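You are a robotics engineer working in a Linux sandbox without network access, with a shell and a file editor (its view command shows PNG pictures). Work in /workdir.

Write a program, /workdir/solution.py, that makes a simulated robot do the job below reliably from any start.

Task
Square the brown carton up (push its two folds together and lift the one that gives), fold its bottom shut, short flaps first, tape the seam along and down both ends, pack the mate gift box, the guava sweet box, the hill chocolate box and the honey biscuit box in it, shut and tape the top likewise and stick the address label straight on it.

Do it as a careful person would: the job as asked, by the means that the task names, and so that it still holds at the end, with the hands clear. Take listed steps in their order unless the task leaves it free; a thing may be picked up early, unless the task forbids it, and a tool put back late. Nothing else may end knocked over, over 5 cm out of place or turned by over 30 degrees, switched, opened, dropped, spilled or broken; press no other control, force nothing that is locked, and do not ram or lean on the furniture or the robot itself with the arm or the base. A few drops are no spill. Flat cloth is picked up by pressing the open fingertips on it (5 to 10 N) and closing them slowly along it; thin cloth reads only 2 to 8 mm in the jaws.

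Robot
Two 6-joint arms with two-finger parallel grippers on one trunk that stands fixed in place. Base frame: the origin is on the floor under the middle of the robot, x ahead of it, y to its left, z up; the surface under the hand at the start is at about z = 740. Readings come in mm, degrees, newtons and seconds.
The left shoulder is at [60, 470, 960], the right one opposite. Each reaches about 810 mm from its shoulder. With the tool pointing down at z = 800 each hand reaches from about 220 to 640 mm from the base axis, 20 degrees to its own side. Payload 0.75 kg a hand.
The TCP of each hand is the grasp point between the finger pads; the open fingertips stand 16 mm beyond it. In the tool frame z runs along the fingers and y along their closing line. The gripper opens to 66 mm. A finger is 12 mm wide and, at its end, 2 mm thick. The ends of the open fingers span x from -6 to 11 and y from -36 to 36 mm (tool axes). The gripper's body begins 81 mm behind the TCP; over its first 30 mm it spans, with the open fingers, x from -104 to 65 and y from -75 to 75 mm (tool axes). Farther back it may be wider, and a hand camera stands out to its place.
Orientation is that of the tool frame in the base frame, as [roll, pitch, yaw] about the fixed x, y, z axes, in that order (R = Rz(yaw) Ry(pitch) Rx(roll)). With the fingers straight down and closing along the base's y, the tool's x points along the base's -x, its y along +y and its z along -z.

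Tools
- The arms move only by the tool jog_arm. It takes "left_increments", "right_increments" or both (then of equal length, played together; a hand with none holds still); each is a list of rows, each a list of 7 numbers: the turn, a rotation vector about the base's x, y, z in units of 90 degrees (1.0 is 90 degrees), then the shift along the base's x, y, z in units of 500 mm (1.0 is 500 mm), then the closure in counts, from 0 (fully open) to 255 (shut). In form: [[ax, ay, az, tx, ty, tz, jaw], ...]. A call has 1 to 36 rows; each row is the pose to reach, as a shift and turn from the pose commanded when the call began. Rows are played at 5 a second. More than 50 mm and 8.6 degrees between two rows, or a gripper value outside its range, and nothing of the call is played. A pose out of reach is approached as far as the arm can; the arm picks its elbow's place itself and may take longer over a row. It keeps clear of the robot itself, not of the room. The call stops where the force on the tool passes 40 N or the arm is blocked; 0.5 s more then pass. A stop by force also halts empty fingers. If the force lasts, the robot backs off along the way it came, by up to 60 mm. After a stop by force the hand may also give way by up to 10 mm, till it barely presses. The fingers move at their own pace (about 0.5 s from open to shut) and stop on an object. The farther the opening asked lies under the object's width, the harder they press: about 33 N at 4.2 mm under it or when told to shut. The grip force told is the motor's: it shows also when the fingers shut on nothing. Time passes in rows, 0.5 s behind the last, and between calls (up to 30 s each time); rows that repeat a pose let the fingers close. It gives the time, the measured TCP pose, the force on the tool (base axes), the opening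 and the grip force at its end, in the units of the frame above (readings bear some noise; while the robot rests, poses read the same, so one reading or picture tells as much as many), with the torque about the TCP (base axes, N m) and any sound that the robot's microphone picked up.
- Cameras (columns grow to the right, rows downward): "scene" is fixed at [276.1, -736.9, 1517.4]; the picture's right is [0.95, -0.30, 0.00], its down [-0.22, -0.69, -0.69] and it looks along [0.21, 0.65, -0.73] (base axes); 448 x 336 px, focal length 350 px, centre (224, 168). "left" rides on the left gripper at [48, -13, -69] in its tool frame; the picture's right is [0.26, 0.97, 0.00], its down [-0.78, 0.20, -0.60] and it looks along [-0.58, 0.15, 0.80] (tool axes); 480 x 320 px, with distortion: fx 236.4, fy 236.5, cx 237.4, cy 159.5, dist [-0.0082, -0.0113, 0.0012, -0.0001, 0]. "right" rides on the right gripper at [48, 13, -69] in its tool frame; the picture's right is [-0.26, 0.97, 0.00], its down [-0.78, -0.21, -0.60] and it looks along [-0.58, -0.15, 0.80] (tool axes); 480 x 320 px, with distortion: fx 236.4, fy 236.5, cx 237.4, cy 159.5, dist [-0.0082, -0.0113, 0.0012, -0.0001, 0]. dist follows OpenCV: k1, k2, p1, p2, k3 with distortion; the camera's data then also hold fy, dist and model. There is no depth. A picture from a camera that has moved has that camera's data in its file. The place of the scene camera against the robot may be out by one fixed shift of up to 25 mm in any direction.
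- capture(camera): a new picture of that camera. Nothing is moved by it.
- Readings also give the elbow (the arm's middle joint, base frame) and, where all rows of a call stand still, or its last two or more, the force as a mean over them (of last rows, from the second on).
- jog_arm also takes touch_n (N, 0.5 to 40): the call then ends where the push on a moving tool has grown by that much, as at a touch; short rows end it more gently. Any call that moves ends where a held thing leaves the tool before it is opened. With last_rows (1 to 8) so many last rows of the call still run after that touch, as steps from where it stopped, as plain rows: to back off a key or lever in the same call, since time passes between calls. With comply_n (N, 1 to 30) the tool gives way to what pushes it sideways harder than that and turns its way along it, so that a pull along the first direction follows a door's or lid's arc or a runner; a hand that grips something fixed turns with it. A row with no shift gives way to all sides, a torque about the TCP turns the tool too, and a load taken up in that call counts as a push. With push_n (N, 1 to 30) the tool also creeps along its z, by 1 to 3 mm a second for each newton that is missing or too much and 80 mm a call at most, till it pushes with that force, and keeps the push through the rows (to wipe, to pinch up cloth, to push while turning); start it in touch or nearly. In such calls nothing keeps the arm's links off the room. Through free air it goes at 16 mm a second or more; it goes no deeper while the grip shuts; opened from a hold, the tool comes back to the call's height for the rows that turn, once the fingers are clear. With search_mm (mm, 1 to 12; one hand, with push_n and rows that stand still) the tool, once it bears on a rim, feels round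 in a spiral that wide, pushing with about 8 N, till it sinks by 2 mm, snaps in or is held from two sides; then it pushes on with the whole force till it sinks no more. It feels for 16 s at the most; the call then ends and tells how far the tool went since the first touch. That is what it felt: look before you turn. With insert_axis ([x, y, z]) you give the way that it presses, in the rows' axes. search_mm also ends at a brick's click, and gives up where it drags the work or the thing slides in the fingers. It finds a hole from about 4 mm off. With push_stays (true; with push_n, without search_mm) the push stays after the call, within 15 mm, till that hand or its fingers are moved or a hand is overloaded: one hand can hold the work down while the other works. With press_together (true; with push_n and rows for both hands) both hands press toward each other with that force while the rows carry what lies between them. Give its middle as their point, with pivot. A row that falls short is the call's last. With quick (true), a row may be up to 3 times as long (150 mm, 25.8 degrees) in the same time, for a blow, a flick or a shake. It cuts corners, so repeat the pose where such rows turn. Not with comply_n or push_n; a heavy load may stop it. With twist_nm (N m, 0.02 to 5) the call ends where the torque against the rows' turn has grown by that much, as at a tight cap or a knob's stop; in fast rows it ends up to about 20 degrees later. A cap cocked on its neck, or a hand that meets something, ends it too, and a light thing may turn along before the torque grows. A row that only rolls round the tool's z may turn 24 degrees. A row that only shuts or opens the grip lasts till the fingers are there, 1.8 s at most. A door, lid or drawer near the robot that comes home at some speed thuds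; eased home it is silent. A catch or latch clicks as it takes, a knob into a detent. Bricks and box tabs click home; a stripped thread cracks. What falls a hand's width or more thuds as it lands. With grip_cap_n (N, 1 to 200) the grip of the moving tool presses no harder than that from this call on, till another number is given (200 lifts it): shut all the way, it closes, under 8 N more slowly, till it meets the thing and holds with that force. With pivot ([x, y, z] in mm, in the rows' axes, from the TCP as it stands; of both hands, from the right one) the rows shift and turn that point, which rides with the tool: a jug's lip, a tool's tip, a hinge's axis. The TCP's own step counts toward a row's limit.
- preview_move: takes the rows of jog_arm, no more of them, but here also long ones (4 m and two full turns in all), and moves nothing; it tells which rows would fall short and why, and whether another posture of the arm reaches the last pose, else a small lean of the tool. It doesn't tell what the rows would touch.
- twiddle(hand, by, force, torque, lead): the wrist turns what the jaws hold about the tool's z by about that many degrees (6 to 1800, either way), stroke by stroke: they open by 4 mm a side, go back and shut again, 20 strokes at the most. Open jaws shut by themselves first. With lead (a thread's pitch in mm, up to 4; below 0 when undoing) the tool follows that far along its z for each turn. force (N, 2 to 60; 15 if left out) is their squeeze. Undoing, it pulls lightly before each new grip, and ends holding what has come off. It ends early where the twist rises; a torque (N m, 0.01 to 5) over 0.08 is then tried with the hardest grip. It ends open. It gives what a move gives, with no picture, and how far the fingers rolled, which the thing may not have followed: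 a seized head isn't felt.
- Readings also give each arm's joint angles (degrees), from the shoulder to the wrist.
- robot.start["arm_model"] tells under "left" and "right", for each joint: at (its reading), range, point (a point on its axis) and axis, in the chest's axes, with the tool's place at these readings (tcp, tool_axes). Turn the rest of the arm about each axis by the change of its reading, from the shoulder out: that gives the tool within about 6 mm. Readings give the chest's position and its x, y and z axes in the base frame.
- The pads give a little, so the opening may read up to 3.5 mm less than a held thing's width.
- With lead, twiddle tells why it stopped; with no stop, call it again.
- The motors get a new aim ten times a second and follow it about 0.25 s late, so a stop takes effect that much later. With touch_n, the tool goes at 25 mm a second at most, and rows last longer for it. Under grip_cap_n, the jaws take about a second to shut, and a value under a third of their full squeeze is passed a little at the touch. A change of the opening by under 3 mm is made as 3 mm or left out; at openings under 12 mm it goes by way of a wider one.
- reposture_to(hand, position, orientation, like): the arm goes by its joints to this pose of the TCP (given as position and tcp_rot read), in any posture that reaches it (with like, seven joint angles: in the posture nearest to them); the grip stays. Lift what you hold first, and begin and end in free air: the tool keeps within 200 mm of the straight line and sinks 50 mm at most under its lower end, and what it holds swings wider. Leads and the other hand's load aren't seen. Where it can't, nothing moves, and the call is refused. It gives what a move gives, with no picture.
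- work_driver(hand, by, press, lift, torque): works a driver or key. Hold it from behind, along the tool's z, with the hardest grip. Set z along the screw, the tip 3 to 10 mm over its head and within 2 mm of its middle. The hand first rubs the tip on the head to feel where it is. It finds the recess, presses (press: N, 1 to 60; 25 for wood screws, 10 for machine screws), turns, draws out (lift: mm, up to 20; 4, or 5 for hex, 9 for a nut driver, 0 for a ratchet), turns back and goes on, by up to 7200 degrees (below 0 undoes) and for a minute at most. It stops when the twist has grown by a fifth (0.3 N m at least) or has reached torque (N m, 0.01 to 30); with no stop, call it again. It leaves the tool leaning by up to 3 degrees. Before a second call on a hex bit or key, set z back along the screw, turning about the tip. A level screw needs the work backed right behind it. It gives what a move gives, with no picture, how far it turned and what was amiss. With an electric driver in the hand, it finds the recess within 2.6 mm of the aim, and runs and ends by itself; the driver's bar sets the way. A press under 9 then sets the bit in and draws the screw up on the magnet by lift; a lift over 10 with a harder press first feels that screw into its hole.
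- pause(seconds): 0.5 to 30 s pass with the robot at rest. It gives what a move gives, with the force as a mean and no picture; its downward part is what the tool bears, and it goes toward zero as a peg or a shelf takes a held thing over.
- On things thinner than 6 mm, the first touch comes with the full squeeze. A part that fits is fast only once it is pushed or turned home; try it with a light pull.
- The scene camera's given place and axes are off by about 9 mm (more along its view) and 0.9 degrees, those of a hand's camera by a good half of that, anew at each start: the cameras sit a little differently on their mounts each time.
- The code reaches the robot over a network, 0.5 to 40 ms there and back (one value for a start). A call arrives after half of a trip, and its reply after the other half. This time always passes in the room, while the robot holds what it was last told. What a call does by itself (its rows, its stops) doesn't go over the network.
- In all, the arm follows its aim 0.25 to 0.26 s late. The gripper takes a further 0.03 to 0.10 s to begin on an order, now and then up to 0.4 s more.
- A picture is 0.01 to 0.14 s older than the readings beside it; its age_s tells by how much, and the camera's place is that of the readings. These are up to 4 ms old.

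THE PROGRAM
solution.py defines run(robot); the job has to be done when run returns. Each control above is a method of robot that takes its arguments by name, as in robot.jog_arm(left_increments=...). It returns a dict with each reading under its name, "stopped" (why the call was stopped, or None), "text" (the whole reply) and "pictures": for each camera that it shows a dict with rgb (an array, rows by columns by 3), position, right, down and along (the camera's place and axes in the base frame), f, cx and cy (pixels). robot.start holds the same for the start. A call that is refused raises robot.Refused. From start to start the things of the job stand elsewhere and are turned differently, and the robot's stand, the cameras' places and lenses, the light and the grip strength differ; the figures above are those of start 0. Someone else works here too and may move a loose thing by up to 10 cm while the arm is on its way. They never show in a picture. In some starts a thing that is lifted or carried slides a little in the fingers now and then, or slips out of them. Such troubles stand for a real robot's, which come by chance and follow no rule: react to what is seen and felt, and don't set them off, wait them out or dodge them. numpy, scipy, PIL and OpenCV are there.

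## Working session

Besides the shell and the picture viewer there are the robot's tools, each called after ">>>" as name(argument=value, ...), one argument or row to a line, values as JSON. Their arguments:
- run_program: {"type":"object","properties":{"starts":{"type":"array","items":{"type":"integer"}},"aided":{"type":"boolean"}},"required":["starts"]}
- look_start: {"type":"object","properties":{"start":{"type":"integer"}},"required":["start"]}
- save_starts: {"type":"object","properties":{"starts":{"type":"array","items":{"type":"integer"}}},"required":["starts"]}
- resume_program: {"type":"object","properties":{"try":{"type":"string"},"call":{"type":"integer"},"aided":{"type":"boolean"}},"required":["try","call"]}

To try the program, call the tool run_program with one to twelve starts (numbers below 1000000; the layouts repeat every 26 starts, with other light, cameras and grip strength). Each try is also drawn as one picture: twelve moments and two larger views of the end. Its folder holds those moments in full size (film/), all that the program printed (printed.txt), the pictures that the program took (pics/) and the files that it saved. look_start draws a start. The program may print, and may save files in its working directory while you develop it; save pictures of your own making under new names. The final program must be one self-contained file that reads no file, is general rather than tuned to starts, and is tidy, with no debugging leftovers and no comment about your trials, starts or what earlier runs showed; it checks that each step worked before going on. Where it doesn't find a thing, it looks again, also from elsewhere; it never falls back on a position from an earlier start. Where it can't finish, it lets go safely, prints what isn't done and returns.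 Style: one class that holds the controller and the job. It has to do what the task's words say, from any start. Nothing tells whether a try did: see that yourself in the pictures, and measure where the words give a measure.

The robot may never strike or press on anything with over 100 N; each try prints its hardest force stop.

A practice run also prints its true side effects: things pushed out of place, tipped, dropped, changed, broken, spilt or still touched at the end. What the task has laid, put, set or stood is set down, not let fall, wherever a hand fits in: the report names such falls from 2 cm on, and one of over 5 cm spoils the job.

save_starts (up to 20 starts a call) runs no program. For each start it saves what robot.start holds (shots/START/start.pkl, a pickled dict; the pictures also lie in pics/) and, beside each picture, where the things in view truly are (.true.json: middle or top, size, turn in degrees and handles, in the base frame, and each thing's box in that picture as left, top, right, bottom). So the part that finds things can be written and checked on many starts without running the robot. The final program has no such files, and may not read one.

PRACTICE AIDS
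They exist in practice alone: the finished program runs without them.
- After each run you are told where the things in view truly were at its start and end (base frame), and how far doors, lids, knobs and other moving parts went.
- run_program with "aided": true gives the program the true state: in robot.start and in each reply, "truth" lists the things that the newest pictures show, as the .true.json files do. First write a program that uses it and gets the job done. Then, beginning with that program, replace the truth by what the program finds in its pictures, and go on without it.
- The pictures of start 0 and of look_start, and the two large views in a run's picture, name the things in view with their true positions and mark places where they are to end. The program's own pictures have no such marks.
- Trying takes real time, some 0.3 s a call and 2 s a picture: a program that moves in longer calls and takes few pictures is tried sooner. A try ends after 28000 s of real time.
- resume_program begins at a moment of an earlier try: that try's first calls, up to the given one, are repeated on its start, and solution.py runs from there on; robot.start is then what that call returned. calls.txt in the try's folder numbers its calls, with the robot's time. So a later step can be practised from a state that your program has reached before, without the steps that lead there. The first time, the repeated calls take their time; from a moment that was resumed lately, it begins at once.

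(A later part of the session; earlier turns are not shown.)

```bash
cd /workdir; ls; cat devrun.py; cat t_via.py; wc -l src/*.py
```

```text
__pycache__
build.sh
calib.py
calib2.py
calib3.py
calres.pkl
calres2.pkl
cam.py
clr.py
colst.py
colst2.py
crop.py
dev.py
devrun.py
dry.py
ed.py
fric.py
fric2.py
fric3.py
gf.py
gm.py
grip_view.py
job.py
job_098.py
job_101.py
job_102.py
kin.py
lg.py
mall.sh
mock.py
mont.py
off.py
ovl.py
ow.sh
pics
runs
sag.py
sag2.py
shots
solution.py
sq.sh
src
src_088
src_094
src_098
src_101
src_101b
src_102
start0
stiff.py
stiff2.py
t1.py
t2.py
t_box.py
t_cal.py
t_gun.py
t_gun2.py
t_leaf.py
t_ped.py
t_via.py
tp.sh
tq.sh
tr.py
tr2.py
tr3.py
tr4.py
tr5.py
tr6.py
tr7.py
view
vis.py
vv.py
vw.py
"""development wrapper: logging, checkpoints, resume"""
import sys,os,time,pickle,glob,traceback,re
sys.path.insert(0,'/workdir')
import numpy as np, cv2
import job
from job import *
np.set_printoptions(precision=1,suppress=True,linewidth=220)
LOG=open('log.txt','w'); REC=open('rec.pkl','wb')
def log(*a): print(*a,file=LOG,flush=True)
def say(*a): print(*a); log(*a)
class Link:
    more=None
    def __init__(s,robot,n=0): s.r=robot; s.start=robot.start; s.Refused=robot.Refused; s.n=n; s.truth={}; s.wall={}; s.fresh={}; s.note(robot.start)
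    def note(s,r):
        s.fresh={t['name']:t for t in r.get('truth') or []}; s.truth.update(s.fresh)
    def __getattr__(s,name):
        def call(**kw):
            t=time.time(); r=getattr(s.r,name)(**kw); s.n+=1; s.wall[name]=s.wall.get(name,0)+time.time()-t; s.note(r); return r
        return call
    def brief(s):
        f=s.fresh; out=[]
        for k in ('brown carton','brown carton back wall'):
            if k in f: out.append('%s %s %s %s'%(k[13:] or 'front',f[k]['centre'],f[k].get('yaw',''),f[k].get('tilt','')))
        out+=['%s %.0f'%(''.join(w[0] for w in n.split()[2:]),t['now']) for n,t in sorted(f.items()) if 'now' in t]
        if s.more: out+=['%s %s %s %s'%(k.split()[0],f[k]['centre'],f[k].get('yaw',''),f[k].get('tilt','')) for k in f if re.search(s.more,k)]
        return ' '.join(out)
def where():
    return '>'.join('%s:%d'%(f.name,f.lineno) for f in traceback.extract_stack() if f.filename.endswith('job.py') and f.name not in('go','move','grip','send','run'))[-60:]
class Dev(CartonJob):
    watch=()
    def send(self,rows,**o):
        r=super().send(rows,**o); w=where()
        extra=[l for l in self.now['text'].split('\n') if not l.startswith(('left_','right_','chest','time_s','left joints','right joints','stops so far','truth'))]
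        log('#%d t%.0f %s rows %d'%(self.robot.n,self.now['time_s'],w,max(map(len,rows.values()))),*['| %s tips %s lag %s F %s w %.1f q %s'%(h[0],self.tips(h),self.lag(h),self.force(h),self.read(h)[2],self.joints(h).round().astype(int)) for h in rows],[e[:150] for e in extra] or '')
        if any(re.search(k,w) for k in self.watch): self.peek()
        elif self.robot.fresh and not w.startswith(('survey','make_room')): log('      T',self.robot.brief(),self.gunlog())
        for h in rows: pickle.dump((h,self.robot.n,self.command[h],self.joints(h),self.now[h+'_force'],self.now[h+'_moment'],r),REC); REC.flush()
        return r
    def peek(self,cam='scene'):
        P=self.robot.capture(camera=cam)['pictures'][cam]; cv2.imwrite('p%03d.png'%self.robot.n,P['rgb'][...,::-1]); log('      P%d'%self.robot.n,self.robot.brief(),self.gunlog())
    def gunlog(self):
        T=self.robot.truth; g=self.robot.fresh.get('red tape gun')
        if not g or not len(self.load[RIGHT]) or self.gun_home is None or self.carton is None: return ''
        F=self.pose(RIGHT)[1]@GUN_SAG.T; o=self.pose(RIGHT)[0]-F@GUN_GRIP; gy=F[:,1]; gc=vec(*g['centre'])
        for _ in range(4): gx=unit(gc-vec(*g['handles'][0])-17*gy); gy=unit(gy-gx*(gx@gy))
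        b=heading(self.carton.place[2]+wrap(T['brown carton']['yaw']+90-self.carton.place[2],180)); a=np.cross(Z,b); c=(vec(*T['brown carton']['centre'])+vec(*T['brown carton back wall']['centre']))/2; c[2]=self.carton.rim+2
        B=np.array([a,b,Z]); tilt=lambda x:yaw_of((-x@a,-x[2]))
        return 'roller %s tilt %.0f skew %s read %s %.0f'%(B@(gc+141.5*gx-50.5*gy-c),tilt(gx),57.3*(B@np.cross(gx,gy))[::2],B@(o+F@ROLLER-c),tilt(F[:,0]))
    def taped(self,view,a,b):
        r=super().taped(view,a,b); log('   taped %.2f'%r,view.n); return r
    def sight_gun(self,f):
        super().sight_gun(f); log('   sighted: aim aside %.0f'%self.gun_aside)
    def roll(self,*a,**k):
        r=super().roll(*a,**k)
        if self.gunwatch or 'red tape gun' not in self.robot.fresh: self.peek('right')
        log('      M %.2f w %.1f ff %.0f'%(vec(*self.now['right_moment'])@self.frame()[2],self.read(RIGHT)[2],self.now['right_finger_force'])); return r
    gunwatch=False
    def tape(self,spot,tab):
        try: super().tape(spot,tab)
        finally:
            if not len(self.load[RIGHT]):
                m,a,b=self.frame(); self.travel({RIGHT:[watching(RIGHT,m-215*a-190*b+130*Z,m-90*a-20*Z)]}); self.peek('right'); os.rename('p%03d.png'%self.robot.n,'far%d.png'%tab); self.travel({RIGHT:[self.resting(RIGHT)]})
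    def view_of(self,hand,shot,joints,pose):
        pickle.dump(dict(hand=hand,shot=shot,joints=joints,pose=pose,truth=self.robot.fresh,fault=self.fault,tint=dict(self.table_tint)),open('v%03d.pkl'%self.robot.n,'wb'))
        v=super().view_of(hand,shot,joints,pose); v.n=self.robot.n; log('#%d look'%v.n,hand,where(),self.robot.brief()); return v
    def fit(self,views,model,guess,*a,**k):
        r=super().fit(views,model,guess,*a,**k); log('   fit',where(),vec(*guess),'->',r[0],'sd',r[1],'agree %.2f'%r[2])
        for v in views:
            if not hasattr(v,'im'): v.im=cv2.resize(np.uint8(v.rgb[...,::-1]),None,fx=1.5,fy=1.5)
            if len(views)>2 and (len(guess)<7 and k.get('calibrate') or len(guess)==4): continue
            for c,F in model(r[0]): cv2.polylines(v.im,[np.int32(np.clip(q*1.5+.25,-3000,3000)*8) for q in self.project(v,F)],True,(255,255,0) if r[2]>.6 else (255,0,255),1,cv2.LINE_AA,3)
            cv2.imwrite('f%03d.png'%v.n,v.im)
        return r
def startno(): return int(os.getcwd().split('start')[-1])
def main(robot,src=None,first=0,last=99,watch=(),cls=Dev,extra=None,skip=()):
    """src: run whose checkpoint before step `first` is taken up"""
    link=Link(robot); j=cls(link); j.watch=watch
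    if src is not None:
        n,state=pickle.load(open(glob.glob('/workdir/runs/%03d_start%d/ck%02d.pkl'%(src,startno(),first))[0],'rb')); j.__dict__.update(state); link.n=n; j.watch=watch
        if len(j.gun)==3: j.gun=np.r_[j.gun,1]; j.obstacles['stand']=block((0,0,0),0,(376,1230,833))
    t0=time.time(); steps=j.steps()
    def check(k):
        pickle.dump((link.n,{a:b for a,b in j.__dict__.items() if a!='robot'}|{'now':{a:b for a,b in j.now.items() if a not in('pictures','truth')}}),open('ck%02d.pkl'%k,'wb'))
    try:
        for k in range(first,min(last+1,len(steps))):
            if k in skip: continue
            check(k); link.more={1:'box',2:'box',8:'box',12:'address'}.get(k); say('== step %d %s: call %d, sim %.0f, wall %.0f'%(k,steps[k][0],link.n,j.now['time_s'],time.time()-t0)); steps[k][1]()
        check(k+1); say('== end: call %d, sim %.0f, wall %.0f'%(link.n,j.now['time_s'],time.time()-t0),{a:round(b) for a,b in link.wall.items()})
        if extra: extra(j)
    except Exception as e:
        say('FAILED at call',link.n,traceback.format_exc()[-700:]); j.peek()
    return j
def middle(robot,src,step,n,cls=Dev,watch=()):
    """state of checkpoint `step`, but the arms as they are now"""
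    link=Link(robot,n); j=cls(link)
    state=pickle.load(open(glob.glob('/workdir/runs/%03d_start%d/ck%02d.pkl'%(src,startno(),step))[0],'rb'))[1]
    j.__dict__.update({k:v for k,v in state.items() if k not in('now','goal','lead','aim','command','drift','owed','unsure','load')}); j.watch=watch
    if len(j.gun)==3: j.gun=np.r_[j.gun,1]; j.obstacles['stand']=block((0,0,0),0,(376,1230,833))
    for h in HANDS: j.take_up(h,j.command[h])
    j.unsure=set(HANDS)
    return j
def guarded(j,f):
    try: f(); say('== done: call',j.robot.n)
    except Exception: say('FAILED at call',j.robot.n,traceback.format_exc()[-700:]); j.peek()
from mock import *
cases=[]
for n in (4,24,20):
  for spot,rim in ((BOTTOM_SPOT,927),(TOP_SPOT,844)):
    r=Rob(n); j=Dry(r); r.j=j; j.T=truth(n); j.n=n; j.study(None)
    if n==24: j.note_gun(vec(476,-542,-3,1))
    if n==20: j.note_gun(vec(472,-509,-3,1))
    j.gun_home=j.gun; g=j.gun_spot(); del j.obstacles['gun']
    for b in BOXES: j.obstacles.pop(b)
    j.load[RIGHT]=(GUN_HULL-GUN_GRIP)@GUN_SAG; j.note_carton(rim,(*spot,0,88,88,50,50))
    cases.append((r,j,[j.on_handle(g,170,0),j.rolling(-168,45,74),j.rolling(175,70,58,-100),j.on_handle(g,130,0)]))
def pose(x,y,z,yaw,tilt): return vec(x,y,z),turn(Z*yaw)@turn(Y*tilt)@turn(X*90)@GUN_SAG,0
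r,j,E=cases[0]; print(E[1][0],turn_of(pose(0,0,0,-23,74)[1]@E[1][1].T),inverse(RIGHT,E[0]),inverse(RIGHT,E[1]),inverse(RIGHT,E[2]))
def test(v):
    p=pose(*v)
    if leeway(RIGHT,p)<12: return None
    qv=inverse(RIGHT,p); c=[];ln=0;o=[]
    for r,j,E in cases:
        for e in E:
            q=inverse(RIGHT,e); W=np.linspace(q,qv,9)[1:-1]; B=[j.body(RIGHT,(*forward(RIGHT,a)[:2],0)) for a in W]
            c.append(min(clearance(b,[r.leaf]) for b in B)); o.append(min(clearance(b,j.blocks()) for b in B[1:])); ln+=np.abs(q-qv).max()/24
    return round(min(c)),round(min(o)),round(ln),v
R=[t for v in itertools.product((330,380,430),(-450,-350),(1100,1170),(-40,-20,0),(50,70)) if (t:=test(v))]
for t in sorted(R,key=lambda t:-(min(t[0],50)+min(t[1],22)-t[2]*.5))[:10]: print(t)
   312 src/a_head.py
   245 src/b_move.py
   160 src/c_see.py
   311 src/d_start.py
   232 src/e_open.py
   140 src/f_flaps.py
   279 src/g_tape.py
    85 src/h_pack.py
    76 src/i_label.py
    39 src/z_tail.py
  1879 total
```

```bash
cd /workdir; cat src/g_tape.py
```

```text
    # Taping

    def on_handle(self, place, up, opening):
        """The right hand on the handle of the gun that lies at a place, as it holds it to tape."""
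        return on_gun(HANDLE, *place) + up * Z, turn(Z * place[2]) @ turn(Y * -36) @ turn(X * 180), opening

    def on_butt(self, place, end, up, opening, ahead=0, lean=0):
        """The right hand from above on the end of the handle, with its camera toward the gun's nose or (-1) away."""
        way = heading(place[2])
        return on_gun(BUTT, *place) + up * Z + ahead * way, leaning(end * way, (-way, lean)), opening

    def rolling(self, distance, up, tilt, aside=0):
        """The right hand with the gun's roller at a place by the seam, and its handle raised by `tilt`."""
        middle, along, across = self.frame()
        frame = np.column_stack([-along * cos(tilt) - Z * sin(tilt), Z * cos(tilt) - along * sin(tilt), -across])
        roller = middle + distance * along + (aside + self.gun_aside) * across + (up + 2) * Z
        return roller + frame @ (GUN_GRIP - ROLLER), frame @ GUN_SAG, 0

    def gun_margin(self, place):
        """Above zero if the hand can take the gun at a place as it must, and its wrist stays bent the usual way."""
        poses = [self.on_handle(place, up, 56) for up in (0, 42, 95, 170)]
        q = np.array([inverse(RIGHT, p) for p in poses])
        return min(10 * place[3] - 1, q[:, 3].min(), q[:, 4].min() - 8, 152 - q[:, 5].max(), min(leeway(RIGHT, p) for p in poses) - 8,
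                   clearance(hull(56) @ poses[0][1].T + poses[0][0], self.blocks('table', 'gun')) / 2)

    def gun_spot(self):
        """The place nearest to the gun's own where the hand takes it well."""
        changes = sorted(itertools.product(range(-40, 101, 10), range(-60, 61, 10), range(-30, 61, 5)), key=lambda c: norm(vec(*c) * (1, 1, 2)))
        spots = (vec(*(self.gun_home[:3] + change), 1) for change in changes)
        return next((spot for spot in spots if self.gun_margin(spot) > 5), self.gun_home)

    def see_gun(self, closely):
        """Finds the gun; returns whether it lies as it was thought to."""
        before = self.gun
        if closely:
            self.travel({RIGHT: [self.on_handle(before, 140, OPEN)]})
        if not (closely and self.seek_gun([self.look(RIGHT)], np.linalg.norm(self.cells[..., :2] - before[:2], axis=2) < 240)):
            self.search(RIGHT, 'tape gun', lambda views: self.seek_gun(views, self.cells[..., 1] < 0), before)
        return norm(self.gun[:2] - before[:2]) < 25 and abs(wrap(self.gun[2] - before[2])) < 12 and self.gun[3] == before[3]

    def move_gun(self, spot):
        """Slides the gun to a spot; from afar, or from its wrong side, it is lifted till it hangs and laid down there."""
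        place, hang = self.gun, self.gun[3] < 0 or norm(self.gun[:2] - spot[:2]) > 130

        def way(end):
            if not hang:
                return [self.on_butt(place + wrap(spot - place) * k, end, 3, 0) for k in np.linspace(0, 1, 6)]
            laying = (290, 150, 0), (275, 150, 35), (238, 150, 35), (195, 30, 35), (168, 0, 30), (80, 0, 12), (5, 0, 0)
            return [self.on_butt(place, end, 290, 0)] + [self.on_butt(spot, end * place[3], up, 0, *rest) for up, *rest in laying]

        def room(end):
            return end + min(min(leeway(RIGHT, p), clearance(self.body(RIGHT, p), self.blocks('table', 'gun')))
                             for p in [self.on_butt(place, end, 0, OPEN)] + way(end))

        for end in sorted((1, -1), key=room, reverse=True):
            self.travel({RIGHT: [self.on_butt(place, end, 70, OPEN)]})
            if not self.go(RIGHT, self.on_butt(place, end, 0, OPEN), step=15):
                break
            self.go(RIGHT, self.on_butt(place, end, 90, OPEN))
        else:
            return
        self.settle([RIGHT], tries=1)
        self.grip([RIGHT], 0, grip_cap_n=14 if hang else 200)
        poses = way(end)
        if self.holds(RIGHT, 23, 3):
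            del self.obstacles['gun']
            self.load[RIGHT] = vec(0, 0, 260) + BOX_POINTS * 90 if hang else np.zeros((1, 3))
            if hang and self.has_gun(self.go(RIGHT, poses.pop(0), step=15, hold=3)):
                self.grip([RIGHT], 0, grip_cap_n=200)
                self.has_gun(self.travel({RIGHT: [poses.pop(0)]}, step=30, swing=8))
            if self.has_gun():
                self.go(RIGHT, *poses, step=10, swing=4, hold=1)
            self.load[RIGHT] = np.zeros((0, 3))
            self.note_gun(spot)
        self.grip([RIGHT], OPEN, grip_cap_n=200)
        self.go(RIGHT, shifted(self.goal[RIGHT], 80 * Z))

    def lift_gun(self):
        """Lifts the gun, at first with a light grip, so that it sags as far as it ever will."""
        def pose(up, opening):
            return self.on_handle(self.gun, up, opening)

        self.go(RIGHT, pose(42, 56))
        self.settle([RIGHT])
        self.go(RIGHT, pose(0, 56), step=15)
        self.settle([RIGHT], tries=1)
        self.grip([RIGHT], 0, grip_cap_n=20)
        lifted = self.holds(RIGHT, 23, 3) and not self.go(RIGHT, *(pose(up, 0) for up in (10, 22, 36, 52, 70, 95, 120, 145, 170)))
        self.grip([RIGHT], 0, grip_cap_n=200)
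        if lifted and self.holds(RIGHT, 23, 3):
            self.load[RIGHT] = (GUN_HULL - GUN_GRIP) @ GUN_SAG
            del self.obstacles['gun']
        elif self.holds(RIGHT, 23, 3):
            self.go(RIGHT, pose(0, 0), pose(0, 56), pose(60, 56), step=15)
        else:
            self.go(RIGHT, shifted(self.goal[RIGHT], 0, 56), pose(170, 56))
        return self.has_gun()

    def take_gun(self):
        for _ in range(12):
            handy = self.gun_margin(self.gun) > 0
            if not self.see_gun(handy):
                continue
            if self.gun_home is None:
                self.gun_home = self.gun
            if not handy:
                self.move_gun(self.gun_spot())
            elif self.lift_gun():
                return
        raise RuntimeError('the tape gun is not to be gripped')

    def has_gun(self, stop=None):
        if stop == 'slip' or not self.holds(RIGHT, 25, 8):
            self.load[RIGHT] = np.zeros((0, 3))
        return len(self.load[RIGHT]) > 0

    def bring_gun(self, pose, left):
        """Carries the gun to pose(), and the left hand to left(); if it has slipped out, it is picked up again.

        The gun is swung close by the robot, clear of what stands along the far side of the table."""
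        for _ in range(4):
            if not self.has_gun():
                self.gun = vec(*(self.pose(RIGHT)[0] + self.pose(RIGHT)[1] @ GUN_SAG.T @ -GUN_GRIP)[:2], 0, 0)
                self.go(RIGHT, shifted(self.goal[RIGHT], 50 * Z, OPEN))
                self.see_carton(self.overview())
                self.take_gun()
            if self.has_gun(self.travel({RIGHT: [self.rolling(-70, 90, 66, -170), pose()], LEFT: [left()]}, step=36, swing=9)):
                return
        raise RuntimeError('the tape gun keeps slipping out')

    def put_gun(self):
        spot = self.gun_spot()
        for _ in range(3):
            self.bring_gun(lambda: self.on_handle(spot, 130, 0), lambda: self.resting(LEFT))
            if self.has_gun(self.go(RIGHT, self.on_handle(spot, 75, 0))):
                break
        self.go(RIGHT, self.on_handle(spot, 0, 0), step=12, hold=1)
        self.load[RIGHT] = np.zeros((0, 3))
        self.grip([RIGHT], 56)
        self.go(RIGHT, self.on_handle(spot, 110, 56), step=28)
        self.note_gun(spot)
        if norm((spot - self.gun_home) * (1, 1, 1.6, 0)) > 32:
            self.move_gun(self.gun_home)

    def astride(self, up, aside=0):
        """The left hand with a fingertip on each long flap; it is rolled a little, against the give of its wrist."""
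        middle, along, across = self.frame()
        return tips_at(middle + 62 * along + aside * across + (up + 2) * Z, turn(along * -2.5) @ leaning(-along, (along, 38)), OPEN)

    def beside_seam(self, up):
        """The left hand with both fingertips on the back flap, clear of the tape."""
        middle, along, across = self.frame()
        return tips_at(middle + 20 * along + 70 * across + (up + 2) * Z, leaning(across, (across, 45)), 56)

    def along_seam(self):
        """The left hand where its camera looks along the seam."""
        middle, along, across = self.frame()
        return watching(LEFT, middle + 225 * along + 20 * across + 185 * Z, middle - 45 * along + 10 * Z)

    def sight_gun(self, flaps):
        """Notes how far aside the gun has to be aimed for its roller to be on the seam.

        Returns how far aside the left camera sees the carton."""
        view, c, (position, tool, _) = self.look(LEFT), self.carton, self.pose(RIGHT)
        frame = tool @ GUN_SAG.T
        roller = position + frame @ (ROLLER - GUN_GRIP)
        place, _, carton_agrees = self.fit([view], lambda v: [('card', carton_shape(c.rim, *v, 0, *flaps))],
                                           c.place, (12, 12, 4), (20, 12, 6, 4))
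        miss, _, gun_agrees = self.fit([view], lambda v: [('orange', tape_shape(roller + frame @ v[:3], frame @ turn(Y * v[3])))],
                                       (0, 0, 0, 0), (6, 6, 20, 3), (28, 16, 8, 4))
        if min(carton_agrees, gun_agrees) > .3:
            middle, _, across = self.frame(place)
            aside = (roller + frame @ miss[:3] - middle) @ across
            c.place[2] = (c.place[2] + place[2]) / 2
            middle, _, across = self.frame()
            self.gun_aside = (roller - middle) @ across - aside
        return (place - c.place) @ self.frame()[2] * (carton_agrees > .3)

    def roll(self, *way, step=10, **options):
        """Takes the gun through places as `rolling` has them; returns the sounds that it made."""
        before = len(self.heard)
        if self.has_gun():
            self.has_gun(self.go(RIGHT, *(self.rolling(*place) for place in way), step=step, swing=4, **options))
        return self.heard[before:]

    def start_tape(self, low):
        """Presses the roller on the far end till the tape is heard to run off. Returns where it is aimed, or None."""
        self.roll((-166, 20, 82), (-162, -10, 90), step=30)
        sighted = self.gun_aside
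        for aim, aside in (-88, 0), (-82, 16), (-82, -16), (-72, 0):
            self.gun_aside = sighted + aside
            self.roll((-157, low, 95), step=30)
            self.roll((aim, low, 100, 10), hold=1)
            if 'rip' in self.roll((aim, low + 27, 100, 10), step=7):
                return aim
            self.roll((-157, low + 27, 92), step=25)
        self.roll((-160, 0, 88), (-168, 45, 74), step=25)
        return None

    def roll_along(self, aim, slack):
        """Rolls over the far edge, higher if it catches there, and along the seam till the roller drops over the near edge.

        Returns where that was, and how much lower than usual the gun had to be aimed."""
        along, on_top = self.frame()[1], (-62, 1 - slack, 66, -4)
        self.roll((aim, 0, 100, 10), (aim - 8, 12, 98, 8), (aim - 8, 21, 96, 5), (aim - 8, 8, 90, 0), (-82, 5, 79, -2), on_top, step=8)
        for up in 16, 26, 36:
            if self.lag(RIGHT) @ along > 14:
                self.roll((-74, up, 68, -4), (-62, up, 66, -4), on_top, step=8)
        self.go(LEFT, self.astride(15), shifted(self.astride(35), 45 * along), self.along_seam(), step=45, swing=8.4, hold=1)
        self.sight_gun((90, 90, 90, 90))
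        self.go(LEFT, shifted(self.beside_seam(60), 110 * along), self.beside_seam(35), step=45, swing=8.4)
        self.go(LEFT, self.beside_seam(-14), step=14)
        self.roll((-30, -slack, 60), (40, -2 - slack, 52), (90, -5 - slack, 40), (112, -5 - slack, 34), step=14)
        levels = [self.lag(RIGHT)[2]]
        for edge in range(122, 175, 7):
            self.roll((edge, -5 - slack, 32), step=7)
            levels.append(self.lag(RIGHT)[2])
            if levels[-1] > max(levels[0] + 5, 5.5) or levels[-2] > levels[0] + 5:
                break
        return edge, np.clip(-2 - levels[0] - slack, 0, 10)

    def end_tape(self, tab, slack, edge, lower):
        """Rolls down the near end, and raises the handle till the blade cuts. Returns whether it was heard to."""
        low, aim = 26 - tab - lower, 104 - slack
        self.roll((edge, -lower, 26), (edge - 4, 2 - lower, 22), (114, -1 - lower, 22), (aim, -5 - lower, 22), (aim, low, 22), step=7)
        cut = any('snap' in self.roll((aim, low, tilt - 20), (108, low, tilt - 10), (120, low, tilt - 4), (140, low, tilt), step=7)
                  for tilt in (56, 66))
        self.roll((165, -20, 58), (175, 10, 58), (175, 70, 58), (175, 70, 58, -100), step=25)
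        return cut

    def lay_tape(self, tab):
        """Rolls tape up the far end, along the seam and down the near end, while the left hand holds the carton.

        Tape only takes where the roller bears hard on the card, so the roller is aimed well into the carton;
        the joints give, and so do the jaws, the weaker the more. Returns whether one whole strip was laid and cut."""
        self.gun_aside = 0
        self.bring_gun(lambda: self.rolling(-168, 45, 74), self.along_seam)
        aside = 2 + np.clip(self.sight_gun(self.carton.flaps) / 2, -4, 4)
        self.travel({LEFT: [self.astride(75, aside)]})
        self.go(LEFT, self.astride(40, aside), self.astride(-14, aside), step=15)
        laid = self.tips(LEFT)[2] < self.carton.rim + 20 and abs(self.lag(LEFT) @ self.frame()[2]) < 12
        if laid := laid and (aim := self.start_tape(15 - tab)):
            self.heard, slack = '', np.clip(.85 * (32 - self.now['right_finger_force']), 0, 10)
            ending = self.roll_along(aim, slack)
            whole = 'snap' not in self.heard
            laid = self.end_tape(tab, slack, *ending) and whole
        self.go(LEFT, shifted(self.goal[LEFT], 65 * Z))
        return laid

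    def taped(self, view, start, end):
        """The share of a line that is orange in a view: as red as the card beside it, but less blue."""
        points = np.linspace(start, end, 20) + vec(10, -10, -58, 58)[:, None, None] * self.frame()[2]
        shades = np.log(sample(view.rgb, self.project(view, points)) + 8)
        red, _, blue = (shades[:2] - np.median(np.vstack(shades[2:]), 0)).T
        return ((red > -.3) & (red - blue > .14)).any(1).mean()

    def tape_seen(self):
        """Whether the strip is seen to come along the seam and to go down the near end; farther off it glares."""
        middle, along, across = self.frame()
        self.travel({LEFT: [watching(LEFT, middle + 235 * along + 150 * across + 190 * Z, middle + 50 * along)]})
        view, c = self.look(LEFT), self.carton
        place = self.fit([view], lambda v: [('card', carton_shape(c.rim, *v, 0, 90, 90, 90, 90))], c.place, (10, 10, 3), (14, 10, 6, 4))[0]
        middle, along, _ = self.frame(place)
        end = middle + (HALF_LENGTH + 2) * along
        shares = self.taped(view, middle + 20 * along + 2 * Z, middle + 112 * along + 2 * Z), self.taped(view, end - 12 * Z, end - 34 * Z)
        return min(shares) > .72

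    def tape(self, spot, tab):
        self.gun_home = None
        for _ in range(4):
            self.take_gun()
            taped = self.lay_tape(tab) and self.tape_seen()
            self.put_gun()
            self.see_carton(self.overview(), (90, 90, 90, 90), self.carton.flaps)
            if taped:
                return
            self.push_back(spot)
        raise RuntimeError('the tape does not lie all along the seam')
```

```bash
cd /workdir; cat src/b_move.py src/z_tail.py
```

```text
class CartonJob:
    """The controller and the job. A step that cannot be done raises RuntimeError."""

    def __init__(self, robot):
        self.robot, self.now = robot, robot.start
        self.fault = {h: np.zeros(15) for h in HANDS}
        self.goal, self.lead, self.aim, self.command, self.drift = {}, {}, {}, {}, {}
        for hand in HANDS:
            self.take_up(hand, self.unsagged(hand))
        self.load = {h: np.zeros((0, 3)) for h in HANDS}
        self.table_tint = {h: vec(-.18, -.22) for h in HANDS}
        self.cells = np.stack(np.broadcast_arrays(*np.mgrid[140:800:CELL, -820:520:CELL], TABLE), -1)
        self.obstacles = {'table': block((400, 0, TABLE - 100), 0, (2000, 3000, 100)),
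                          'stand': block((0, 0, 0), 0, (376, 1230, 833))}
        self.obstacles.update({h + ' shoulder': block(SHOULDER[h] * (1, 1, 0), 0, (160, 130, 940)) for h in HANDS})
        self.floor = self.tabletop = self.keep_free = self.flat = self.tube = self.carton = self.gun_home = self.label = None
        self.gun = vec(450, -520, 0, 0)  # x, y, yaw, and 1 if its hub is up, -1 if down, 0 if it has yet to be found
        self.boxes, self.packed, self.heard, self.unsure, self.owed = {}, [], '', set(), {}
        self.ajar = self.gun_aside = 0

    # Moving

    def joints(self, hand):
        return np.delete(self.now[hand + '_joint angles'], 2)

    def read(self, hand):
        """The pose that the motors tell."""
        tool = Rotation.from_euler('xyz', self.now[hand + '_tcp_rot'], degrees=True).as_matrix()
        return vec(*self.now[hand + '_position']), tool, self.now[hand + '_grip_width']

    def unsagged(self, hand):
        """The command that would hold the hand where it is."""
        return nudged(hand, self.read(hand), self.joints(hand), -sag(self.joints(hand)))

    def flipped(self, hand):
        return self.joints(hand)[4] < 0

    def corrected(self, hand, pose, sign, flipped=None):
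        """Turns a motor pose into the true one (sign 1), or a true one into the motors' (sign -1)."""
        fault = sign * self.fault[hand]
        q = inverse(hand, pose, self.flipped(hand) if flipped is None else flipped)
        return shifted(nudged(hand, pose, q, fault[:6]), fault[6:9])

    def pose(self, hand):
        return self.corrected(hand, self.read(hand), 1)

    def tips(self, hand, side=0):
        position, tool, opening = self.pose(hand)
        return position + tool @ vec(0, side * opening / 2, FINGERTIP)

    def lag(self, hand):
        return self.goal[hand][0] - self.pose(hand)[0]

    def force(self, hand):
        return vec(*self.now.get(hand + '_mean force', self.now[hand + '_force']))

    def holds(self, hand, width, play=5):
        return abs(self.read(hand)[2] + 1 - width) < play

    def take_up(self, hand, command):
        """Starts afresh from the pose that the robot holds as its command."""
        q = inverse(hand, command, self.flipped(hand))
        self.command[hand], self.aim[hand] = command, nudged(hand, command, q, sag(q))
        self.goal[hand], self.drift[hand] = self.corrected(hand, self.aim[hand], 1), (q + sag(q), np.zeros(6))
        self.drop_lead(hand)

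    def commanded(self, hand, aim):
        """The pose to command so that the joints, which sag and stick, come to a motor pose."""
        q, (last, drift) = inverse(hand, aim, self.flipped(hand)), self.drift[hand]
        drift = np.clip(drift + (q - last) / .15, -1, 1)
        self.aim[hand], self.drift[hand] = aim, (q, drift)
        return nudged(hand, aim, q, (STICTION + vec(0, sag(q)[1] / 2, 0, 0, 0, 0)) * drift - sag(q))

    def send(self, rows, **options):
        """Plays rows of motor poses. Returns why it stopped: None, 'touch', 'slip' or 'jam'."""
        pace = 3 if 'quick' in options else 1
        queue = [{h: self.commanded(h, r[min(k, len(r) - 1)]) for h, r in rows.items()} for k in range(max(map(len, rows.values())))]
        while queue:
            part, done, queue, self.owed = [self.command], [], [self.owed | row for row in queue], {}
            for k, row in enumerate(queue):
                count = 1 + int(max(steps(part[-1][h], row[h], 49 * pace, 8.4 * pace) for h in row))
                part, done = part + [{h: between(part[-1][h], row[h], (n + 1) / count) for h in row} for n in range(count)], done + [k] * count
            increments = {h + '_increments': [np.r_[turn_of(r[h][1] @ part[0][h][1].T) / 90, (r[h][0] - part[0][h][0]) / 500,
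                                                    np.clip(255 * (1 - r[h][2] / OPEN), 0, 255)].tolist()
                                              for r in part[1:37]] for h in queue[0]}
            self.now = self.robot.jog_arm(**increments, **options)
            self.heard += ' '.join(re.findall('heard:.*', self.now['text']))
            short = re.search(r'out of reach.*?row (\d+).*short by ([\d.]+) mm', self.now['text'])
            why = self.now['stopped'] or short and float(short.group(2)) > 14 and short.group(0)
            if not why:
                k = int(short.group(1)) if short else 36
                self.command = self.command | part[:k + 1][-1]
                self.unsure.update(rows if short else ())
                queue = queue[done[k]:] if len(done) > k else []
                continue
            number = re.search(r'row (\d+)', why)
            k = int(np.clip(int(number.group(1)) if number else 1, 1, len(done)))
            self.owed = {h: queue[0].get(h, self.command[h]) for h in HANDS if h not in rows}
            self.command = self.command | part[k]
            for hand in HANDS:
                self.command[hand] = shifted(self.unsagged(hand), 0, self.command[hand][2])
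                self.unsure.add(hand)
            if 'held thing' in why and not any(len(self.load[h]) for h in HANDS):
                queue = queue[done[k - 1] + 1:] or queue[-1:]
                continue
            for hand in rows:
                self.take_up(hand, self.command[hand])
            return 'touch' if 'as was asked' in why else 'slip' if 'held thing' in why else 'jam'
        return None

    def move(self, ways, step=30, swing=7, hold=0, **options):
        """Takes the hands in straight lines, and together, through their lists of poses."""
        rows, last = {h: [] for h in ways}, dict(self.aim)
        for poses in zip(*ways.values()):
            aims = {h: self.corrected(h, (p[0] + self.lead[h][0], self.lead[h][1] @ p[1], p[2]), -1)
                    for h, p in zip(ways, poses)}
            count = max(1, int(np.ceil(max(steps(last[h], aims[h], step, swing) for h in ways))))
            for h in ways:
                rows[h] += [between(last[h], aims[h], (k + 1) / count) for k in range(count)]
            last = aims
        self.goal.update({h: way[-1] for h, way in ways.items()})
        return self.send({h: r + r[-1:] * hold for h, r in rows.items()}, **options)

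    def go(self, hand, *poses, **options):
        return self.move({hand: poses}, **options)

    def grip(self, hands, opening, **options):
        self.goal.update({h: shifted(self.goal[h], 0, opening) for h in hands})
        return self.send({h: [shifted(self.aim[h], 0, opening)] for h in hands}, **options)

    def correct_lead(self, hand, gain=1.0, limit=45):
        shift, twist = self.lead[hand]
        shift = shift + gain * self.lag(hand)
        miss = turn_of(self.goal[hand][1] @ self.pose(hand)[1].T)
        self.lead[hand] = unit(shift) * min(norm(shift), limit), turn(miss * (gain == 1)) @ twist

    def settle(self, hands, tolerance=2.5, tries=2):
        """Makes up for the soft joints until the hands stand at their goals."""
        for _ in range(tries):
            if max(norm(self.lag(h)) for h in hands) < tolerance:
                return
            for h in hands:
                self.correct_lead(h)
            self.move({h: [self.goal[h]] for h in hands})

    def follow(self, ways, gain=.6, limit=30):
        """Leads the hands through poses against a load, pose by pose. Returns whether they got through."""
        for poses in zip(*ways.values()):
            stop = self.move({h: [p] for h, p in zip(ways, poses)}, step=12)
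            if stop == 'jam' or max(norm(self.force(h)) for h in ways) > limit:
                return False
            for h in ways:
                self.correct_lead(h, gain)
        return True

    def feel_down(self, hands):
        """Lowers the hands in small steps till they no longer follow."""
        for _ in range(8):
            before = {h: self.tips(h)[2] for h in hands}
            self.move({h: [shifted(self.goal[h], -4 * Z)] for h in hands}, hold=1)
            hands = [h for h in hands if before[h] - self.tips(h)[2] > 1.5]
            if not hands:
                return

    def drop_lead(self, *hands):
        self.lead.update({h: (np.zeros(3), np.eye(3)) for h in hands})

    def body(self, hand, pose):
        """Points on the gripper, its load and the underside of the forearm."""
        forearm = np.linspace(pose[0] - pose[1][:, 2] * WRIST, forward(hand, inverse(hand, pose))[2], 5) - 30 * Z
        return np.vstack([np.vstack([hull(pose[2]), self.load[hand]]) @ pose[1].T + pose[0], forearm])

    def blocks(self, *without):
        return [b for name, b in self.obstacles.items() if name not in without]

    def route(self, hand, start, end, opening, blocks):
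        """Joint angles along a free way between two sets of them, lifted as little as needed."""
        def lifted(q, angle):
            up = forward(hand, q - vec(0, angle, 0, 0, 0, 0))
            pose = up[0] + (forward(hand, q)[1] - up[1])[:, 2] * WRIST, forward(hand, q)[1]
            return np.clip(inverse(hand, pose, q[4] < 0), JOINT_LOW, JOINT_HIGH)

        best = None
        for rise, fall in (0, 0), (10, 0), (0, 10), (10, 10), (20, 8), (8, 20), (20, 20), (32, 15), (15, 32), (35, 35):
            knots = [start] + [lifted(q, a) for q, a in ((start, rise), (end, fall)) if a] + [end]
            way = np.vstack([start] + [np.linspace(a, b, 2 + int(np.abs(b - a).max() / 3))[1:]
                                       for a, b in zip(knots, knots[1:])])
            poses = [(*forward(hand, q)[:2], opening) for q in way]
            gaps = np.array([clearance(self.body(hand, p), blocks) for p in poses])
            gone = np.cumsum([0] + [norm(a[0] - b[0]) for a, b in zip(poses, poses[1:])])
            spare = (gaps - np.minimum(22, np.minimum(gaps[0] + gone / 8, gaps[-1] + (gone[-1] - gone) / 8))).min()
            if best is None or spare > best[0] + 2:
                best = spare, way
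            if spare > -4:
                break
        return best[1]

    def travel(self, ways, step=75, swing=16, hold=1):
        """Takes the hands quickly by their joints through lists of poses, round what is in the way."""
        rows = {}
        for hand, way in ways.items():
            blocks, flipped = self.blocks(), self.flipped(hand)
            for other in set(HANDS) - set(ways):
                position, tool, _ = self.pose(other)
                blocks.append((position + tool @ vec(-20, 0, -140), tool, vec(95, 70, 70)))
            last, poses, q = self.aim[hand], [], inverse(hand, self.aim[hand], flipped)
            for pose in way:
                if leeway(hand, pose, flipped) < -8:
                    raise RuntimeError(f'the {hand} hand does not reach {pose[0].round()}')
                route = self.route(hand, q, inverse(hand, self.corrected(hand, pose, -1), flipped), pose[2], blocks)
                fine = [(*forward(hand, a + (b - a) * k / 3)[:2], pose[2]) for a, b in zip(route, route[1:]) for k in (1, 2, 3)]
                for this, following in zip(fine, fine[1:] + [None]):
                    if following is None or steps(last, following, step, swing) > 1:
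                        poses.append(last := this)
                q = route[-1]
            rows[hand] = poses + poses[-1:] * hold
            self.goal[hand] = way[-1]
        self.drop_lead(*ways)
        stop = self.send(rows, quick=True)
        if stop == 'jam':
            raise RuntimeError('an arm was stopped on its way')
        for hand in self.unsure & set(ways) if hold and not stop else ():
            (position, tool, opening), aim, read = self.command[hand], self.aim[hand], self.read(hand)
            self.command[hand] = position + read[0] - aim[0], read[1] @ aim[1].T @ tool, opening
            self.unsure.remove(hand)
        return stop

    def repose(self, hand, pose, flipped):
        """Goes to a pose in free air, with the wrist bent the other way if need be."""
        if flipped == self.flipped(hand):
            self.travel({hand: [pose]})
            return
        aim = shifted(self.corrected(hand, pose, -1, flipped), 0, self.aim[hand][2])
        self.now = self.robot.reposture_to(
            hand=hand, position=aim[0].tolist(), like=np.insert(inverse(hand, aim, flipped), 2, 0).tolist(),
            orientation=Rotation.from_matrix(aim[1]).as_euler('xyz', degrees=True).tolist())
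        if self.now['stopped']:
            raise RuntimeError('an arm was stopped on its way')
        self.take_up(hand, aim)
        self.unsure.discard(hand)
        self.owed.pop(hand, None)

    def resting(self, hand):
        return watching(hand, vec(300, -SIDE[hand] * 330 - 70, 1180), vec(345, -90, 845))


    # The whole job

    def steps(self):
        def shut(side, spot, tab):
            return [(f'fold the short {side} flaps', lambda: self.fold_short_flaps(self.spot_near(spot))),
                    (f'fold the long {side} flaps', lambda: self.fold_long_flaps(self.spot_near(spot))),
                    (f'tape the {side}', lambda: self.tape(self.spot_near(spot), tab))]

        return [('find the things', self.survey), ('make room', self.make_room), ('square the carton up', self.square_up),
                ('stand it up', self.stand_up), *shut('bottom', BOTTOM_SPOT, 60), ('turn it over', self.turn_over),
                ('pack the boxes', self.pack), *shut('top', TOP_SPOT, 47), ('stick the label on', self.stick_label)]

    def let_go(self):
        """Sets down what the hands hold, and draws them back."""
        if self.gun_home is not None and self.has_gun():
            self.put_gun()
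        for hand in HANDS:
            if len(self.load[hand]):
                position, tool, _ = self.pose(hand)
                self.go(hand, shifted(self.goal[hand], (TABLE - (self.load[hand] @ tool.T + position)[:, 2].min()) * Z), step=10, touch_n=12)
        self.grip(HANDS, OPEN)
        self.move({h: [shifted(backed(self.pose(h), 50), 60 * Z, OPEN)] for h in HANDS})

    def run(self):
        steps = self.steps()
        for k, (_, step) in enumerate(steps):
            try:
                step()
            except (RuntimeError, self.robot.Refused) as trouble:
                print(f'Stopped: {trouble}. Not done: ' + ', '.join(name for name, _ in steps[k:]) + '.')
                with contextlib.suppress(RuntimeError, self.robot.Refused):
                    self.let_go()
                return
        print('The carton is packed, taped and labelled.')


def run(robot):
    CartonJob(robot).run()
```

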